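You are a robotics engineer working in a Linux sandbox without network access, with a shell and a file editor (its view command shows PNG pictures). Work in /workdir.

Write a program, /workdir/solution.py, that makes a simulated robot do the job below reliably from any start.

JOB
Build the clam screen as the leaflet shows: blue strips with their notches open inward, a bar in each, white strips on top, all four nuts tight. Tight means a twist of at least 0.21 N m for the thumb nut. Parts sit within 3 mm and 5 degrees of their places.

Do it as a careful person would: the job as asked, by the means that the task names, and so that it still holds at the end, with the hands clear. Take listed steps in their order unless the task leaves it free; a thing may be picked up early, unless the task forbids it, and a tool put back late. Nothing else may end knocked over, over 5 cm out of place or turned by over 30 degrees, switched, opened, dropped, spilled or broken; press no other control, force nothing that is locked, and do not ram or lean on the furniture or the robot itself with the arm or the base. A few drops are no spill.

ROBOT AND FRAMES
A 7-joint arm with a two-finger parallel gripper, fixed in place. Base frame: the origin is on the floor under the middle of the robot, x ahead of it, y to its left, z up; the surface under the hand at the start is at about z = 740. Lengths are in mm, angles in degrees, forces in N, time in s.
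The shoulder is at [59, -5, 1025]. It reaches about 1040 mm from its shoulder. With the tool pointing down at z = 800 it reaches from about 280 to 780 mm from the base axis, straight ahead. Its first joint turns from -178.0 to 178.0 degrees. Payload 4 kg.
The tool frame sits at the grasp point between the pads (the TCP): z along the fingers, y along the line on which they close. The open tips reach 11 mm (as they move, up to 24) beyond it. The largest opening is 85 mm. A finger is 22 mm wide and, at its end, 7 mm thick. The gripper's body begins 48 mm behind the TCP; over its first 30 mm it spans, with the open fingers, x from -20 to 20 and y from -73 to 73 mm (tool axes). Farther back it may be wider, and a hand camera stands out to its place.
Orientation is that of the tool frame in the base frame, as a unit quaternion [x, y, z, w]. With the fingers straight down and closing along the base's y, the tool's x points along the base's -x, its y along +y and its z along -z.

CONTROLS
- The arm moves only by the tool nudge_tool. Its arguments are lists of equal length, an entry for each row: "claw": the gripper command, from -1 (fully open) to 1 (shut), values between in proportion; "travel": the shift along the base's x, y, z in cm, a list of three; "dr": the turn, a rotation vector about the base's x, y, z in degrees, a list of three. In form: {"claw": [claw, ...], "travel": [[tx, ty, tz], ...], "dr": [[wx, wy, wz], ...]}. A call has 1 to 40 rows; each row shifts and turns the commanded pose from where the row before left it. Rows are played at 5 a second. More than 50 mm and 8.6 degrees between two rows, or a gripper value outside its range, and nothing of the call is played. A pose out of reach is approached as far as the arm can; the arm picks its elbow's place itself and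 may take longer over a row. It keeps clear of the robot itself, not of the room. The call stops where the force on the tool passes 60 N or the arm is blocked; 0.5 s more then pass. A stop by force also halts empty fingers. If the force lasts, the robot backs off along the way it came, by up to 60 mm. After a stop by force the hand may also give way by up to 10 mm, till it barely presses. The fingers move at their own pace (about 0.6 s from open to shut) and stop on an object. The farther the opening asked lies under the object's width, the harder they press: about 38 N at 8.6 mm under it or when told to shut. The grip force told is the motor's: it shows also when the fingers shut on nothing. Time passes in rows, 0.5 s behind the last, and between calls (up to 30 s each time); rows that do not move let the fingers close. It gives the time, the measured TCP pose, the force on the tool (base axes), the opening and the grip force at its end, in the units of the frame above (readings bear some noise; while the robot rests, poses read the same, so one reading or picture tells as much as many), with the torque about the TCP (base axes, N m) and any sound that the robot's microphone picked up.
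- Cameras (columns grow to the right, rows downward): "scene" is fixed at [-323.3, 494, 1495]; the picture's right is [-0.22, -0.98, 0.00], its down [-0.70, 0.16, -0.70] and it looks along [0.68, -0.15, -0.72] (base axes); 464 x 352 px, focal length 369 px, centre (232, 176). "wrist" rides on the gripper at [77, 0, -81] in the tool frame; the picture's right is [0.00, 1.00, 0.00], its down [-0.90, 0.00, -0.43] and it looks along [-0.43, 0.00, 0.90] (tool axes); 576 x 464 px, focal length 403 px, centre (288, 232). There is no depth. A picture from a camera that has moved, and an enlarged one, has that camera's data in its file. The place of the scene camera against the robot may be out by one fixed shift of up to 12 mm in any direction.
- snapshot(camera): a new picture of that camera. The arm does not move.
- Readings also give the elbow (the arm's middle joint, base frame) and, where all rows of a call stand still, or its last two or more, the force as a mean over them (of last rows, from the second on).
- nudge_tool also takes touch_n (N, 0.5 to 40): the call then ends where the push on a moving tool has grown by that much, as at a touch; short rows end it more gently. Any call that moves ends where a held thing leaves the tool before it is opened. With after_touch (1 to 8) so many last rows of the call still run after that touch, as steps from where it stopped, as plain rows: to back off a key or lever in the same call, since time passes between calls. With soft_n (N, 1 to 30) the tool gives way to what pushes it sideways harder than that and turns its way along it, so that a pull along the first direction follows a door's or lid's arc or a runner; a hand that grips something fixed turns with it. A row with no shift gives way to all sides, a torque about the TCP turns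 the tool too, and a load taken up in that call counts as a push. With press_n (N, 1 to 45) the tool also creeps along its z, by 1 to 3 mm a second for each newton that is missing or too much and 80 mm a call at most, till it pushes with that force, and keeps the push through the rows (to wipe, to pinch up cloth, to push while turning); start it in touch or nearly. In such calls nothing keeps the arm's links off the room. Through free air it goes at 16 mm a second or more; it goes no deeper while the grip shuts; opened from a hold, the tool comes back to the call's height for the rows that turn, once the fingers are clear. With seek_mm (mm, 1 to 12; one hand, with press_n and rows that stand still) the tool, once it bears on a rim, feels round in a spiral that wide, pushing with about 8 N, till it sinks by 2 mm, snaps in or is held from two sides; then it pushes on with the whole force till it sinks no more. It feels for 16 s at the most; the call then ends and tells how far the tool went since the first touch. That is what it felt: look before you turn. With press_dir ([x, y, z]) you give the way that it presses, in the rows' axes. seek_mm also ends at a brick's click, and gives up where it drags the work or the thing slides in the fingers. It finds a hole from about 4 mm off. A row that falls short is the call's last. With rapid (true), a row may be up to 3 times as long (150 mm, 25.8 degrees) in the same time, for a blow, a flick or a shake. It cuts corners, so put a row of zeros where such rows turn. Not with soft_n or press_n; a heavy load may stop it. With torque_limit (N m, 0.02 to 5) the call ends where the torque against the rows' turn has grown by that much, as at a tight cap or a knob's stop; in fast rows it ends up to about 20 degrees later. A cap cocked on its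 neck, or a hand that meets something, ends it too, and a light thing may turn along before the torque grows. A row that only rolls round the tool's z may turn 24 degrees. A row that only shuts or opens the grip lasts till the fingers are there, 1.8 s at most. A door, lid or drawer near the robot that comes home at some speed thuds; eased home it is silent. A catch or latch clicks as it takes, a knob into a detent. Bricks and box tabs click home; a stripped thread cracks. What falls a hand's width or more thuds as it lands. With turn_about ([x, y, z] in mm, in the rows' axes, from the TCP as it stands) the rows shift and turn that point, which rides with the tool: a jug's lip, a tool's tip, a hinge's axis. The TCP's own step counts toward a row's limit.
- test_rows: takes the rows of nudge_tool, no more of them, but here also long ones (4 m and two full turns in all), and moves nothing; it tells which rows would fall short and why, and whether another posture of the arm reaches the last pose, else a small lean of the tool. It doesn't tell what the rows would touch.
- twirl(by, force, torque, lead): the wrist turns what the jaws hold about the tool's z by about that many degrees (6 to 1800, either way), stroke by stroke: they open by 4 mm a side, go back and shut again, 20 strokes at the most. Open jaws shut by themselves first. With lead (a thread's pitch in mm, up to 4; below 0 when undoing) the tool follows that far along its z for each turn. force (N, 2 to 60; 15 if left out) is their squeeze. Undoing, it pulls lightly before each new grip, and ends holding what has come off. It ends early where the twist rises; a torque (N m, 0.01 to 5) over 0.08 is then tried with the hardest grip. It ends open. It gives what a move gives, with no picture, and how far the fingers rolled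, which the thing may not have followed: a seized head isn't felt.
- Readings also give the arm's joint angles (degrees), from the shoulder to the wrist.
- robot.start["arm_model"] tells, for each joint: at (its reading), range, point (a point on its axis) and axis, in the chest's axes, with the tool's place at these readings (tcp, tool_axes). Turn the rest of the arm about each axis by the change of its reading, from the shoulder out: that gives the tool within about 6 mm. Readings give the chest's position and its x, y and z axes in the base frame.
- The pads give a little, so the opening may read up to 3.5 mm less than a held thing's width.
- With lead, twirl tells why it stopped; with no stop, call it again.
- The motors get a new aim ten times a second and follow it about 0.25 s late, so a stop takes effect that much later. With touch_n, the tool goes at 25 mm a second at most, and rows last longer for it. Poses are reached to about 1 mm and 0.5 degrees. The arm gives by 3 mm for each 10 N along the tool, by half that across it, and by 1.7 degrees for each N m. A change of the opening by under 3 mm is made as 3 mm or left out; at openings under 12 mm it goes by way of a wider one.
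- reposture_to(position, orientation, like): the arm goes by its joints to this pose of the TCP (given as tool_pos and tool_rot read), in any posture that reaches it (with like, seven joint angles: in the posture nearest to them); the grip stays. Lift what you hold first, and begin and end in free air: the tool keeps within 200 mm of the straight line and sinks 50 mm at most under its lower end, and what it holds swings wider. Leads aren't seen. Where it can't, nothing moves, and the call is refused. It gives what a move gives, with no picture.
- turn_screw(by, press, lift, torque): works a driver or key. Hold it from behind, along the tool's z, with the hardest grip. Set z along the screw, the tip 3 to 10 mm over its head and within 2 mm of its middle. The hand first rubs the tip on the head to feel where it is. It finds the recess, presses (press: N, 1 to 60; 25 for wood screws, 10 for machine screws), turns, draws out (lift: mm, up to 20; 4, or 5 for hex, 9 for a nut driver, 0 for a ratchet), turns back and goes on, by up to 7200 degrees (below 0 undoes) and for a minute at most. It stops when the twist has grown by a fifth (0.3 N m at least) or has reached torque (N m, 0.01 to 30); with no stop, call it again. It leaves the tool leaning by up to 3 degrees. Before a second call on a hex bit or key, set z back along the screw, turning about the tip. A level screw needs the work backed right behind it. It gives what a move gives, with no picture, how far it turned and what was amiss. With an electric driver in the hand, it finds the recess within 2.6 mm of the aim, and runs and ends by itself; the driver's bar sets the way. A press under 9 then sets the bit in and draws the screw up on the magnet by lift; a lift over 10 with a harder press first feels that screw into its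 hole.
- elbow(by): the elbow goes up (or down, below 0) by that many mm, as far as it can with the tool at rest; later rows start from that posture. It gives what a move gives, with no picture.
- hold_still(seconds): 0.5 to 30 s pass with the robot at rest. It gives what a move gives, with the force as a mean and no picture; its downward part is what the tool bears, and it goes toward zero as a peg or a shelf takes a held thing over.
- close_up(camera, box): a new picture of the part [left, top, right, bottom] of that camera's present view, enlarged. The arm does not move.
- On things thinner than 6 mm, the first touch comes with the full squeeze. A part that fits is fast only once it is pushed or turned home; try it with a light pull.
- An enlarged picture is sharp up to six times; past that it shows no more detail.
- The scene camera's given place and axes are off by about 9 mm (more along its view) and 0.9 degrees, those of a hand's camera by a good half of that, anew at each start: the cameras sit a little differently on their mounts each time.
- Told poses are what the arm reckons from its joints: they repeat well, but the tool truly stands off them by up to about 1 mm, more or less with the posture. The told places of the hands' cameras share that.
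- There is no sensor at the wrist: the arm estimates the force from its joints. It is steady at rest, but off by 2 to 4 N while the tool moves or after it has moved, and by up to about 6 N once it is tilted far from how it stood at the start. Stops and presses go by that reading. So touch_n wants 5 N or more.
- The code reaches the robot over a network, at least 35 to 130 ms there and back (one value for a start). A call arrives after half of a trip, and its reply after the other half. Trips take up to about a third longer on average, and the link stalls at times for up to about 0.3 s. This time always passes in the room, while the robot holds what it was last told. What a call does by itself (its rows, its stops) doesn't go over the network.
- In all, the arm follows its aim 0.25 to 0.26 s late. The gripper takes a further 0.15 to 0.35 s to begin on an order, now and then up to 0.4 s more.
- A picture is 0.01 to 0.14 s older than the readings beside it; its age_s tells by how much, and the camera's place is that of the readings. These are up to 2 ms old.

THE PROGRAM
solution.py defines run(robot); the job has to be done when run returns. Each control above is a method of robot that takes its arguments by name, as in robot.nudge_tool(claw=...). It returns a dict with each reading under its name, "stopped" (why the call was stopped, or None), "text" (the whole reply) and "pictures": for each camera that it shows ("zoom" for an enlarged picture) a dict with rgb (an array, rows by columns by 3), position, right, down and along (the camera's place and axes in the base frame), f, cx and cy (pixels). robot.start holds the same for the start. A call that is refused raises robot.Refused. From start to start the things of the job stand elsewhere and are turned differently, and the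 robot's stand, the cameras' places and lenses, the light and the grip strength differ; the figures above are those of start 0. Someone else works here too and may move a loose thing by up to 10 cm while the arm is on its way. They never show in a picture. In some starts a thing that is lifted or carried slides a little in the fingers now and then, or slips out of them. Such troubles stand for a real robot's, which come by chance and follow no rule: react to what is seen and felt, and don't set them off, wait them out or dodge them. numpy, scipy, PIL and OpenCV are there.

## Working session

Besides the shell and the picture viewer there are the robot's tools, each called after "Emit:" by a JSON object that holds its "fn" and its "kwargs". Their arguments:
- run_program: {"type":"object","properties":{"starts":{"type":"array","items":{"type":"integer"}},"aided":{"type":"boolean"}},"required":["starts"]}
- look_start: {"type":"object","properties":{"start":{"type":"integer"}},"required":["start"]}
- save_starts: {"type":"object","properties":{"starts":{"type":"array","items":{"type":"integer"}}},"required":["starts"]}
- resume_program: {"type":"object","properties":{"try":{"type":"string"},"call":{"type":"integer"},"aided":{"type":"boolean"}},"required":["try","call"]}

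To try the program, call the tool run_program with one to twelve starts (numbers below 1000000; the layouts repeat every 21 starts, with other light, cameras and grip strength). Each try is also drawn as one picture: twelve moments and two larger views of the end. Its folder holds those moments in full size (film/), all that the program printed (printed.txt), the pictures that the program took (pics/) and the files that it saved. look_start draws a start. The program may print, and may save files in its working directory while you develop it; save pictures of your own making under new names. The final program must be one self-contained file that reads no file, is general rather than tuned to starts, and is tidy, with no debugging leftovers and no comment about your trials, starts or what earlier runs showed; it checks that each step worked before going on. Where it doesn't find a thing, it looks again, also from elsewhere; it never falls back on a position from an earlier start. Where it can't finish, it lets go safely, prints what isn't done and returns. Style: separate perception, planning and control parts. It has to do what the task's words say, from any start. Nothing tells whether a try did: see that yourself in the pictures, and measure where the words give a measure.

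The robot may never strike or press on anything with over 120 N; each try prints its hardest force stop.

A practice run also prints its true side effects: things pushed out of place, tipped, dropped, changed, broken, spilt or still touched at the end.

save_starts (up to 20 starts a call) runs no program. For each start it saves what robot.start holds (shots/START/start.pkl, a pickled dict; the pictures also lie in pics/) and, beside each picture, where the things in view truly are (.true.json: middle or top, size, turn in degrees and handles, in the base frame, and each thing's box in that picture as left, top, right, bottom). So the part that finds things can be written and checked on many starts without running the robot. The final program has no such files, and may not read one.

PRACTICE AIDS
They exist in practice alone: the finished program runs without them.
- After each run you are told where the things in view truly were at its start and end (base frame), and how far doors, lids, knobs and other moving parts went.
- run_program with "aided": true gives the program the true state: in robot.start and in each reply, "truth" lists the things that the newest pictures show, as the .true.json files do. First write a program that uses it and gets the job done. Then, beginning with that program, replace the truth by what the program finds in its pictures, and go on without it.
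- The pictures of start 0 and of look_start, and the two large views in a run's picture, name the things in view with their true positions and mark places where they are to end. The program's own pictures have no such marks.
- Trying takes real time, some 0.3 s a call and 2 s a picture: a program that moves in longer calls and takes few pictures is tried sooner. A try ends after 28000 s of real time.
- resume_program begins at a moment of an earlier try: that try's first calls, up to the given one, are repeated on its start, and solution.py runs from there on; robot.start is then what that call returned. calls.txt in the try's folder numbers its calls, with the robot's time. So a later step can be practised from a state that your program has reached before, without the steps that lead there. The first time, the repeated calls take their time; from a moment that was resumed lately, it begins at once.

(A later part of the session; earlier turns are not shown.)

```bash
cd /workdir && cat src/30_plan.py src/40_arm.py
```

```text
# ------------------------------------------------------------------ planning

TRANSIT = TABLE + 105.0
HOVER = 26.0
OPENINGS = {"blue": (40, 34, 30), "white": (40, 34, 30), "bar": (24, 20), "nut": (44, 38)}
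MARKS = {"blue": (STUD_X, 15.2), "white": (STUD_X, 10.0), "bar": (91.5, 10.0)}
PITCHES = (0, -7, 7, -14, 14, -20, 20)
ROLLS = {"blue": (0, -7, 7), "white": (0, -7, 7), "bar": (0, -8, 8, -15, 15), "nut": (0,)}
SWING = (-30, -20, -10, 0, 15, 25, 35, 45, 55)
TIPPING, TIPPING_OPENING = 66.0, 44.0
ROOM = {"blue": 24.0, "white": 24.0, "bar": 40.0, "nut": 24.0}
ROOM_SLACK = 10.0
TIP_HEIGHT = {"blue": 2.7, "white": 2.5, "bar": -0.7, "nut": 5.5}

SURVEY = ([(azimuth, 560, 1290, 0, 34, 0) for azimuth in (96, 68, 40, 12, -16, -44)]
          + [(azimuth, 455, 1200, 0, 8, 0) for azimuth in (-40, -6, 28, 62, 96)])


def seats():
    """All places to fill, in the frame's axes and in the leaflet's order."""
    rails = [Part(kind, Pose((0, side * STUD_Y, SEAT[kind])), side * (kind == "blue"))
             for kind in ("blue", "white") for side in (1, -1)]
    bars = [Part("bar", Pose.level(x, 0, SEAT["bar"], 90)) for x in NOTCHES]
    nuts = [Part("nut", Pose((x * STUD_X, y * STUD_Y, STUD_TOP - NUT_ENTRY)))
            for x, y in ((1, 1), (-1, -1), (-1, 1), (1, -1))]
    return rails[:2] + bars + rails[2:] + nuts


def beside(seat):
    """Where a held part waits so that one picture shows both it and the frame, in the frame's axes."""
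    inward = -np.sign(seat.pose.p[1]) * np.array([0.0, 1.0, 0.0])
    shift = {"bar": (25, 0), "nut": (-40, 0)}.get(seat.kind, (25, 45))
    return seat.pose.moved(shift[0] * seat.pose.R[:, 0] + shift[1] * inward).at_height(STUD_TOP + 12)


def finger_points(opening):
    inner, tip = opening / 2, fingertip(opening)
    levels = ((tip, 0), (tip, 7), (tip / 2, 10), (0, 0), (-8, 14), (-16, 23), (-25, 32), (-36, 36))
    return np.vstack([lattice((-11, 0, 11), (-inner - y, inner + y), z) for z, y in levels])


HAND_BODY = np.vstack([
    lattice((-20, 20), np.linspace(-73, 73, 7), (-48, -78)),
    lattice((55, 80, 102), (-25, 0, 25), (-68, -112)),
    *[50 * unit(np.arange(0.0, 360.0, 30.0)) - depth * UP for depth in (100, 160, 220, 300)]])


def frame_boxes(frame):
    boxes = end_plates(frame)
    for half in (frame, frame @ Pose.level(heading=180)):
        boxes.append(Box(half, (-FRAME_HALF[0], RAIL_INNER, 0), (*FRAME_HALF, RAIL_TOP)))
        boxes += [Box(half @ Pose((x, STUD_Y, 0)), (-4, -4, 0), (4, 4, STUD_TOP)) for x in (-STUD_X, STUD_X)]
    return boxes


def leaflet_boxes(leaflet):
    board = leaflet @ Pose(R=euler("y", np.degrees(np.arctan2(LEAFLET_DEPTH, LEAFLET_TOP))))
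    return [Box(board, (0, -LEAFLET_HALF, 0), (80, LEAFLET_HALF, np.hypot(LEAFLET_DEPTH, LEAFLET_TOP))),
            Box(leaflet, (0, -LEAFLET_HALF, 0), (LEAFLET_DEPTH + 20, LEAFLET_HALF, 12))]


def swept(frame, goal, margin=0.0):
    """The areas that the frame covers on its way to goal."""
    return [frame_area(frame.toward(goal, share), margin) for share in np.linspace(0, 1, 5)]


def cheapest_first(options):
    """The possible ones of some (cost, ...) options, in order."""
    return sorted((option for option in options if option[0] < np.inf), key=lambda option: option[0])


ROBOT_BASE = Box(Pose(), (-200, -80, 0), (125, 240, 1100))


@dataclass
class Grasp:
    """How to take a part and where it then goes; sight, pick and hold are the tool in the part's axes."""
    part: Part
    sight: Pose
    pick: Pose
    hold: Pose
    opening: float
    seat: Part


class Reach:
    """What the arm can do, from its link lengths, with the elbow up."""

    def __init__(self, start):
        model = start["arm_model"]
        points = np.array(model["point"] + [model["tcp"]]) + start["chest position"]
        self.shoulder = np.r_[points[0, :2], points[1, 2]]
        self.upper, self.fore, self.hand = np.linalg.norm(points[[3, 5, 7]] - points[[1, 3, 5]], axis=1)
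        self.shortfalls = []

    def azimuth(self, point):
        return bearing(point - self.shoulder)

    def joints(self, tool):
        """The joint angles for a pose, or None if the wrist is too far or too near."""
        wrist = tool((0, 0, -self.hand)) - self.shoulder
        distance, radial = np.linalg.norm(wrist), unit(bearing(wrist))
        if not 280 < distance < self.upper + self.fore - 12:
            return None
        rise = np.arcsin(wrist[2] / distance) + np.arccos(
            (self.upper ** 2 + distance ** 2 - self.fore ** 2) / (2 * self.upper * distance))
        upper, sideways = np.cos(rise) * radial + np.sin(rise) * UP, np.cross(UP, radial)
        forearm = (wrist - self.upper * upper) / self.fore
        x, y, z = tool.R.T
        return np.degrees([np.arctan2(radial[1], radial[0]), np.pi / 2 - rise, 0, np.arccos(upper @ forearm),
                           np.arctan2(z @ sideways, z @ np.cross(sideways, forearm)), np.arccos(z @ forearm),
                           np.arctan2(y @ forearm, x @ forearm)])

    def excess(self, joints):
        """By how many degrees a posture goes beyond what the arm follows reliably."""
        if joints is None:
            return 60.0
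        lean, swing, bend = joints[1], abs(joints[4]), joints[5]
        return max(0.0, (10 - lean) / 4, swing - 65, 12 - bend, bend - 108)

    def effort(self, tool):
        """How awkward a pose is: 0 when easy, more where the arm has fallen short, infinite when out of reach."""
        joints = self.joints(tool)
        if self.excess(joints) > 0:
            return np.inf
        elbow, swing, bend, twist = np.abs(joints[3:])
        strain = (ramp(elbow, 36, 21) + ramp(elbow, 130, 140) + ramp(swing, 30, 65) + ramp(bend, 30, 12)
                  + ramp(twist, 135, 180) + ramp(twist, 110, 150) * ramp(bend, 80, 100))
        failures = sum(np.linalg.norm(tool.p - other.p) < 90 and np.linalg.norm(tool.turn_to(other)) < 25
                       for other in self.shortfalls)
        return float(2 * strain + twist / 200 + 5 * failures)

    def effort_over(self, tool):
        """The effort of a pose or of the one at carrying height over it, whichever is more."""
        return max(self.effort(tool), self.effort(tool.at_height(TRANSIT)))

    def stance(self, tool, twist_near=0.0):
        """(azimuth, radius, height, twist, pitch, roll) of a pose."""
        azimuth = self.azimuth(tool.p)
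        heading, pitch, roll = hand_angles(tool)
        twist = twist_near + wrap(heading - azimuth - twist_near)
        return np.array([azimuth, span(tool.p, self.shoulder), tool.p[2], twist, pitch, roll])

    def pose(self, stance):
        azimuth, radius, height, twist, pitch, roll = stance
        return hand_pose(self.shoulder + radius * unit(azimuth), azimuth + twist, pitch, roll).at_height(height)


class Planner:
    """Chooses viewpoints, grasps, routes and resting places that are in reach and clear."""

    def __init__(self, scene, eye, reach):
        self.scene, self.eye, self.reach = scene, eye, reach
        self.failed_picks = []

    def obstacles(self, but=None):
        scene, boxes = self.scene, [ROBOT_BASE]
        if scene.leaflet:
            boxes += leaflet_boxes(scene.leaflet)
        if scene.frame:
            boxes += frame_boxes(scene.frame) + [part.box for part in scene.covers]
        return boxes + [part.box for part in scene.loose if part is not but]

    def clearance(self, tools, opening, held=None, but=None, boxes=None):
        own = np.vstack([HAND_BODY, finger_points(opening)] + ([held.outline(count=21)] if held else []))
        points = np.vstack([tool(own) for tool in tools])
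        return min(box.distance(points) for box in boxes or self.obstacles(but))

    # routes

    def routes(self, start, wrist_angle, goal, opening, held):
        """Ways from start to goal, up to carrying height, round the robot and down; the clear ones or the best."""
        a = self.reach.stance(start, wrist_angle)
        b = self.reach.stance(goal, a[3])
        if abs(b[3]) > 185:
            b = self.reach.stance(goal)
        first, last = (np.r_[s[:2], max(s[2], TRANSIT), s[3:]] for s in (a, b))
        wanted = min(12.0, self.clearance([self.reach.pose(s) for s in (first, last)], opening, held) - 1)
        rated = []
        for via in self._detours(first, last, held):
            poses = self._through([first, *via, last])
            merit = min(wanted, self.clearance(poses, opening, held))
            merit -= 5 * max(self.reach.excess(self.reach.joints(pose)) for pose in poses[1:] or poses)
            rated.append((merit, self._through([a, first, *via, last, b])[1:] or [goal]))
            if merit >= wanted:
                yield rated[-1][1]
        rated.sort(key=lambda item: -item[0])
        yield from (route for merit, route in rated if rated[0][0] - 3 < merit < wanted)

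    @staticmethod
    def _detours(first, last, held):
        yield []
        for height, radius in ((0, 520), (0, 450), (0, 380), (0, 600), (TABLE + 200, 480), (TABLE + 330, 520)):
            out, back = (np.r_[s[0], radius, max(s[2], height), s[3], s[4:] * bool(held)] for s in (first, last))
            yield [out, back]
            yield [out, np.r_[out[:3], back[3:]], back]
            yield [out, np.r_[back[:3], out[3:]], back]
            yield [np.r_[out[:3], back[3:]]]

    def _through(self, stances):
        poses = [self.reach.pose(stances[0])]
        for a, b in zip(stances, stances[1:]):
            azimuth, radius, height, twist, pitch, roll = b - a
            length = np.linalg.norm((np.radians(azimuth) * max(a[1], b[1]), radius, height))
            count = int(np.ceil(max(length / 42, np.hypot(azimuth + twist, np.hypot(pitch, roll)) / 7.5) - 1e-3))
            poses += [self.reach.pose(a + (b - a) * k / count) for k in range(1, count + 1)]
        return poses

    # viewpoints

    def viewpoint(self, points, distance, heading, slants=(), held=None):
        """A pose that shows these points, or else their middle part, with little turning from heading.

        It looks down from above, or aslant along one of the level directions in slants.
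        """
        middle = (points.min(0) + points.max(0)) / 2
        for share in (1.0, 0.85, 0.7, 0.5):
            options = self._viewpoints(middle, share * (points - middle), distance, heading, slants)
            for _, tool in cheapest_first(options):
                if self.clearance([tool], FULL_OPENING, held) > 20:
                    return tool
        raise Trouble("there is no place to look from")

    def _viewpoints(self, middle, offsets, distance, heading, slants):
        asides = (0, -0.4, 0.4) if slants else (0,)
        for turn, pitch, aside in itertools.product(range(-180, 180, 20), range(-25, 46, 10), asides):
            hand = hand_pose((0, 0, 0), heading + turn, pitch)
            camera = hand @ self.eye.mount
            ray = camera.R @ (aside, -0.19, 1) / np.linalg.norm((aside, 0.19, 1))
            slant = min((4 * abs(ray @ way - 0.42) for way in slants), default=np.hypot(*ray[:2]))
            for farther in (1.0, 1.2, 1.45):
                tool = hand.moved(middle - farther * distance * ray - camera.p)
                local = (tool @ self.eye.mount).inverse(middle + offsets)
                right, down = (local[:, :2] / local[:, 2:]).T
                if np.abs(right).max() < 0.62 and -0.52 < down.min() and down.max() < 0.15:
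                    yield self.reach.effort(tool) + 3 * slant + 2 * farther + abs(turn) / 250, tool
                    break

    def calibration_poses(self):
        """Poses that show the frame's nearest corners from close by, with the hand turned different ways."""
        corners = self.scene.frame(lattice((-STUD_X + 20, STUD_X - 20), (-STUD_Y + 15, STUD_Y - 15), RAIL_TOP))
        corner = min(corners, key=lambda point: abs(span(point, self.reach.shoulder) - 470))
        poses = []
        for twist, distance, pitch in ((0, 220, 15), (-100, 190, 10), (-100, 135, 0), (100, 135, 0), (100, 190, 10)):
            hand = hand_pose((0, 0, 0), self.reach.azimuth(corner) + twist, pitch)
            camera = hand @ self.eye.mount
            tool = hand.moved(corner - distance * camera.R @ (0, -0.15, 0.99) - camera.p)
            tool = tool.at_height(max(tool.p[2], TRANSIT))
            if self.reach.effort(tool) < np.inf and self.clearance([tool], FULL_OPENING) > 15:
                poses.append(tool)
        return poses

    def upright(self, point, heading):
        """The easier of the two upright tool poses at this point that lie along heading."""
        return min((hand_pose(point, heading + turn) for turn in (0, 180)), key=self.reach.effort)

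    # grasps

    def can_take(self, part, seat):
        """Whether a part can be taken for this seat as it lies, and hasn't been missed there twice."""
        with contextlib.suppress(Trouble):
            return not part.overturned and self.misses_on(part) < 2 and bool(self.grasp([part], seat))
        return False

    def easiest(self, parts, seat):
        try:
            return self.grasp(parts, seat)[0]
        except Trouble:
            return min(parts, key=lambda part: abs(span(part.pose.p, self.reach.shoulder) - 500))

    def tool_on(self, part, pitch, roll, opening):
        """The tool in a part's axes: the tips low on it, and its hole or end in the camera's sight."""
        hand = hand_pose((0, 0, 0), 0, pitch, roll)
        tip = hand((0, 0, fingertip(SIZE[part.kind][1])))
        lowest = hand(finger_points(opening))[:, 2].min()
        floor = 1.5 - (RACK_LIFT if part.pose.p[2] > TABLE + 1 and part.kind == "bar" else 0)
        z = max(TIP_HEIGHT[part.kind] - tip[2] - (part.kind == "nut") * 0.15 * abs(pitch), floor - lowest)
        pad = hand((0, 0, (z - SIZE[part.kind][2] * 0.6) / -hand.R[2, 2]))
        if part.kind == "nut":
            return hand.moved((-pad[0], -pad[1], z))
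        farthest = 26.0 if part.kind == "bar" else 95.0
        x = min(self.sighting(part, hand.at_height(z)).p[0], farthest - pad[0])
        return hand.moved((x, -pad[1], z))

    def sighting(self, part, tool):
        """The tool shifted along a part until the part's hole or end is well inside the picture."""
        if part.kind not in MARKS:
            return tool
        mark_x, mark_z = MARKS[part.kind]
        camera = tool @ self.eye.mount
        ray = camera.R @ (0, -0.42, 1)
        return tool.moved((mark_x - camera.p[0] - ray[0] * (camera.p[2] - mark_z) / -ray[2], 0, 0))

    def grasp(self, parts, seat=None):
        """The easiest way to take one of these parts such that it can then go to this seat."""
        kind, options = parts[0].kind, []
        turns = range(0, 360, 30) if kind == "nut" else (0, 180)
        for pitch in PITCHES:
            hold = self.tool_on(parts[0], pitch, 0, OPENINGS[kind][0])
            ways = [(self._seat_effort(way, hold), way) for way in map(seat.turned, turns)] if seat else [(0, None)]
            for part, turn, roll in itertools.product(parts, turns, ROLLS[kind]):
< truncated lines 302-344 >
...          for last in SWING:
                left = (hand_pose((0, 0, 0), heading, last) @ hand.inverse @ nut.pose).tilt
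                gains = left < 25 or left < tilt - 72
                if gains or last == first:
                    cost = skew + (left / 10 if gains else 10 + tilt / 20) + (abs(first) + abs(last)) / 40
                    options += [(cost, tool, opening, last) for opening in (44, 38, 33)]
        return self._roomiest(options)

    def tipping_pose(self, held):
        """The tool's pose that leans the held strip on its -y edge, across the rails and a blue strip fitted there.

        Only so high off the table can the hand lean far enough for the strip to sink over when it is let go.
        """
        rise, options = TOOTH_TOP * len(self.scene.fitted), []
        rails = self.scene.frame @ Pose((0, 0, RAIL_TOP + rise / 2), euler("x", bearing((2 * STUD_Y, rise))))
        leaning = Pose(R=euler("x", TIPPING)) @ Pose((0, SIZE[held.kind][1] / 2, 0)) @ held.pose.inverse
        places = itertools.product((0, -31, 31, -62, 62), (0, -25, 25))
        for (x, y), side, skew in itertools.product(places, (90, 270), (0, -15, 15, -30, 30)):
            tool = rails @ Pose.level(x, y, 0, side + skew) @ leaning
            options.append((self.reach.effort_over(tool) + abs(skew) / 10 + np.hypot(x, y) / 50, tool))
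        for _, tool in cheapest_first(options):
            if min(self.clearance([tool], TIPPING_OPENING), self.clearance([tool.moved(12 * UP)], 0, held)) > 6:
                return tool
        raise Trouble("there is no room to turn the blue strip over")

    def _roomiest(self, options):
        """The best of (cost, tool, opening, ...) once effort and lack of room count too; without its cost."""
        rated = [(cost + self.reach.effort_over(tool) + self._doubt(tool) - opening / 10, tool, opening, *rest)
                 for cost, tool, opening, *rest in options]
        best, least = None, np.inf
        for cost, tool, opening, *rest in cheapest_first(rated):
            if cost >= least:
                break
            cost += 2 * max(0, 4 - self.clearance([tool.moved(rise * UP) for rise in (0, 8, HOVER)], opening))
            if cost < least:
                best, least = (tool, opening, *rest), cost
        if best is None:
            raise Trouble("can't reach the fallen part")
        return best

    def misses_on(self, part):
        """How many picks have failed where this part lies."""
        return sum(part.box.distance(np.r_[failed.p[:2], part.axis[:, 2].mean()]) < 12 for failed in self.failed_picks)

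    def _doubt(self, tool):
        """Extra cost of a pick for each that failed at the same place, more so if it was turned the same."""
        return sum(1 + (np.linalg.norm(tool.turn_to(failed)) < 5)
                   for failed in self.failed_picks if span(tool.p, failed.p) < 18)

    def _seat_effort(self, seat, hold):
        frame = self.scene.frame
        tools = [frame @ seat.pose @ hold, frame @ beside(seat) @ hold]
        if self.clearance(tools, OPENINGS[seat.kind][0], boxes=leaflet_boxes(self.scene.leaflet)) < 8:
            return np.inf
        return max(self.reach.effort_over(tools[0]), self.reach.effort(tools[1]))

    # moving the frame, and things out of its way

    def workable(self, frame, spare=0.0):
        """Whether the upright hand can turn right round over each stud."""
        for stud in frame(lattice((-STUD_X, STUD_X), (-STUD_Y, STUD_Y), SEAT["nut"] + 28)):
            outward = unit(self.reach.azimuth(stud))
            for shift in (spare * outward + 30 * UP, -spare * outward):
                if np.isinf(self.reach.effort(hand_pose(stud + shift, bearing(outward)))):
                    return False
            sweep = stud + 106 * unit(np.arange(0.0, 360.0, 10.0)) + 68 * UP
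            if leaflet_boxes(self.scene.leaflet)[0].distance(sweep) < 8 + spare:
                return False
        return True

    def frame_move(self):
        """The workable place that the frame can be drawn to most easily, with only nuts in the way."""
        frame, best, least = self.scene.frame, None, np.inf
        steps = lattice(np.arange(-200, 201, 8), np.arange(-200, 201, 8), np.arange(-27, 28, 3))
        lengths = np.linalg.norm(steps * (1, 1, 2.5), axis=1)
        for k in np.argsort(lengths):
            if lengths[k] > least:
                break
            goal = Pose.level(*(frame.p[:2] + steps[k, :2]), TABLE, frame.heading + steps[k, 2])
            corners = goal(lattice(*[(-half, half) for half in FRAME_HALF], 0))
            if self.scene.inset(corners).min() > 5 and self.workable(goal, 8.0):
                cost = lengths[k] + sum(4 * lack if lack <= ROOM_SLACK else 40 if part.kind == "nut" else np.inf
                                        for part, lack in self._crowding(goal))
                if cost < least:
                    best, least = goal, cost
        if best is None:
            raise Trouble("found no place for the frame within reach")
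        return best

    def _crowding(self, goal):
        """Each loose part, with how much of the room beside it the frame would take on its way to goal."""
        areas = swept(self.scene.frame, goal)
        for part in self.scene.loose:
            gaps = [area.distance(part.outline()) for area in areas]
            yield part, max(0.0, min(gaps[0], ROOM[part.kind]) - min(gaps))

    def in_the_way(self, goal):
        return [part for part, lack in self._crowding(goal) if lack > ROOM_SLACK]

    def frame_hold(self, goal):
        """How to draw the frame toward goal: the tool in the frame's axes, the width gripped, the place reached.

        A bare frame is led by a rail. One with parts on it is towed by an end plate, and trails behind that.
        """
        frame, options = self.scene.frame, []
        if self.scene.fitted:
            width = FRAME_HALF[0] - PLATE_INNER
            for end in lattice((-PLATE_INNER - width / 2, PLATE_INNER + width / 2), 0, 0):
                place = Pose.level(*goal(end), bearing(end[0] * (goal(end) - frame(-0.6 * end)))) @ Pose(-end)
                lag = span(place(-end), goal(-end))
                options += [(lag / 5 + abs(pitch) / 10, hand_pose(end + 40 * UP, heading, pitch), place)
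                            for heading, pitch in itertools.product((90, 270), PITCHES)]
        else:
            width = FRAME_HALF[1] - RAIL_INNER
            options = [(abs(x) / 40, hand_pose((x, y, 30), heading), goal)
                       for x, y, heading in itertools.product((0, -40, 40, -80, 80), (-STUD_Y, STUD_Y), (0, 180))]
        rated = [(cost + max(self.reach.effort((at @ hold).at_height(TRANSIT)) for at in (frame, place)), hold, place)
                 for cost, hold, place in options if self.clearance([frame @ hold], width + 16) > 3]
        cost, hold, place = min(rated, key=lambda option: option[0], default=(np.inf, None, None))
        if np.isinf(cost):
            raise Trouble("can't reach the frame")
        return hold, width, place

    def free_spot(self, held, frame):
        """A place on bare table for the held part, off the frame's way to this place; None if there is none."""
        best, least = None, np.inf
        for cost, x, y, heading in self._vacancies(held, frame):
            if cost >= least:
                break
            place = Pose.level(x, y, TABLE, heading)
            tool = place @ held.pose.inverse
            cost += 1.5 * (self.reach.effort(tool.at_height(TRANSIT)) + self.reach.effort(tool))
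            if cost < least and self.clearance([tool], OPENINGS[held.kind][0]) > 8:
                best, least = place, cost
        return best

    def _vacancies(self, held, frame):
        """Rows of (cost, x, y, heading) where a part could lie; the roomy ones near the frame first."""
        scene, around = self.scene, np.arange(-17, 18) * CELL
        room = np.min([box.distances(SURROUNDINGS) for box in self.obstacles() + swept(scene.frame, frame, 6.0)], 0)
        inset = scene.inset(SURROUNDINGS)
        merit = np.where(scene.bare & (room > 6) & (inset > 2), np.minimum(room, 38) + np.minimum(inset, 28), 0)
        radius, way = (np.linalg.norm((SURROUNDINGS - point)[..., :2], axis=-1)
                       for point in (self.reach.shoulder, frame.p))
        rows = []
        for heading in range(0, 360, 15):
            footprint = held.at(Pose.level(heading=heading)).box.distances(plan_grid(around, around, 0)) < 9
            worst = cv2.erode(merit, footprint.astype(np.uint8))
            free = (worst > 0) & (330 < radius) & (radius < 770)
            rows.append(np.c_[(way / 300 - worst / 8)[free], SURROUNDINGS[free, :2], np.full(free.sum(), heading)])
        rows = np.vstack(rows)
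        return rows[rows[:, 0].argsort()]

# ------------------------------------------------------------------- control

class Arm:
    """Plays poses on the robot, and keeps track of the pose that it is commanded to."""

    ROWS = 40
    TOUCH = 8.0

    def __init__(self, robot):
        self.robot = robot
        self.opening, self.holding = FULL_OPENING, False
        self._read(robot.start)

    def _read(self, reply, aim=None):
        self.pose = Pose(reply["tool_pos"], Rotation.from_quat(reply["tool_rot"]).as_matrix())
        self.width, self.joints = reply["width"], reply["joint angles"]
        self.aim = self.pose if aim is None or reply["stopped"] else aim
        return reply

    def _rows(self, poses, openings):
        path = [self.aim] + poses
        return {"claw": [1 - 2 * opening / FULL_OPENING for opening in openings],
                "travel": [((b.p - a.p) / 10).tolist() for a, b in zip(path, poses)],
                "dr": [a.turn_to(b).tolist() for a, b in zip(path, poses)]}

    def _play(self, poses, openings=None, **options):
        """Runs through the poses, a row each; returns why it was stopped, if it was."""
        openings = openings or [self.opening] * len(poses)
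        self.holding &= openings[-1] == 0
        for k in range(0, len(poses), self.ROWS):
            path, grips = poses[k:k + self.ROWS], openings[k:k + self.ROWS]
            stopped = self._read(self.robot.nudge_tool(**self._rows(path, grips), **options), path[-1])["stopped"]
            self.opening = grips[-1]
            if (self.holding and self.width < 5) or "left the tool" in (stopped or ""):
                self.holding = False
                raise Slip("the part slipped out of the fingers")
            if stopped:
                return stopped
        return None

    @staticmethod
    def _line(start, goal, pace):
        count = max(np.linalg.norm(goal.p - start.p) / pace, np.linalg.norm(start.turn_to(goal)) / 7.5, 1)
        return [start.toward(goal, share) for share in np.linspace(0, 1, int(np.ceil(count)) + 1)[1:]]

    def passes(self, poses):
        """Whether the robot can follow these poses without reaching a joint's end or meeting its own body."""
        poses = poses[::-1][::len(poses) // self.ROWS + 1][::-1]
        return "fall short" not in self.robot.test_rows(**self._rows(poses, [self.opening] * len(poses)))["text"]

    def follow(self, poses, opening=None):
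        """Moves through free air and comes to rest; a new opening is taken at carrying height."""
        poses = self._line(self.aim, poses[0], 45) + poses[1:] + poses[-1:] * 2
        high = np.maximum.accumulate([pose.p[2] > TRANSIT - 2 for pose in poses])
        stopped = self._play(poses, [opening if up and opening is not None else self.opening for up in high])
        miss, turn = np.linalg.norm(self.pose.p - self.aim.p), np.linalg.norm(self.aim.turn_to(self.pose))
        self.aim = self.aim.toward(self.pose, 1.0 if miss > 2 or turn > 0.6 else 0.3)
        if stopped:
            raise Trouble(f"the arm was stopped: {stopped}")
        if miss > 12 or turn > 5:
            raise Shortfall("the arm fell short of its goal")

    def move(self, goal, pace=40.0):
        self.follow(self._line(self.aim, goal, pace))

    def rise(self, height, pace=25.0):
        self.move(self.aim.moved(height * UP), pace)

    def settle(self, goal, mark=(0, 0, 0)):
        """Brings this point of the tool exactly to goal; always from above, because of the joints' friction."""
        above = goal.moved(8 * UP)
        for _ in range(5):
            self.follow(self._line(self.aim, above, 40) + self._line(above, goal, 4))
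            if span(self.pose(mark), goal(mark)) < 0.55 and np.abs(self.pose.turn_to(goal)).max() < 0.2:
                return

    def feel(self, *goals, pace=4.0, force=TOUCH):
        """Moves gently through these poses; returns whether a touch ended the move."""
        poses = [pose for a, b in zip((self.aim,) + goals, goals) for pose in self._line(a, b, pace)]
        return bool(self._play(poses, touch_n=force))

    def lower_to(self, height, pace=4.0, force=TOUCH):
        return self.feel(self.aim.at_height(height), pace=pace, force=force)

    def seek(self, radius):
        """Presses down and feels round for a hole."""
        self._play([self.aim] * 4, press_n=9, seek_mm=radius, press_dir=[0, 0, -1])
        self.aim = self.pose

    def circle(self):
        """Moves in widening rounds, bearing down so slightly that the thing below isn't dragged along."""
        low = self.aim.moved(-1.2 * UP)
        rounds = np.linspace(0.7, 3.0, 36)[:, None] * unit(36.0 * np.arange(36))
        self._play([low.moved(shift) for shift in rounds] + [low] * 3)

    def sway(self, reach):
        """Presses down lightly while the hand goes to and fro by this level vector."""
        shares = np.r_[0, 0:3, 3, 3:-3:-1, -3, -3:1, 0] / 3
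        self._play([self.aim.moved(share * reach) for share in shares], press_n=8, press_dir=[0, 0, -1])
        self.aim = self.pose

    def grip(self, opening):
        """Opens or shuts the fingers; returns their width."""
        self._play([self.aim], [opening])
        self.holding = opening == 0 and self.width > 5
        return self.width

    @property
    def contorted(self):
        """Whether the elbow has wandered aside or the wrist has flipped."""
        return abs(self.joints[2]) > 35 or self.joints[5] < 0

    def straighten(self, joints):
        """Takes the posture nearest to these joint angles, if the robot finds a way; the tool ends where it is."""
        with contextlib.suppress(self.robot.Refused):
            self._read(self.robot.reposture_to(position=self.aim.p.tolist(), like=joints.tolist(),
                                               orientation=Rotation.from_matrix(self.aim.R).as_quat().tolist()))

    def twirl(self, torque):
        """Screws a nut on for some strokes; returns the turn and whether the torque was reached."""
        reply = self._read(self.robot.twirl(by=1800, lead=THREAD, torque=torque))
        self.opening = self.width
        return abs(reply["fingers rolled"]), "torque asked for" in (reply["stopped"] or "")
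```

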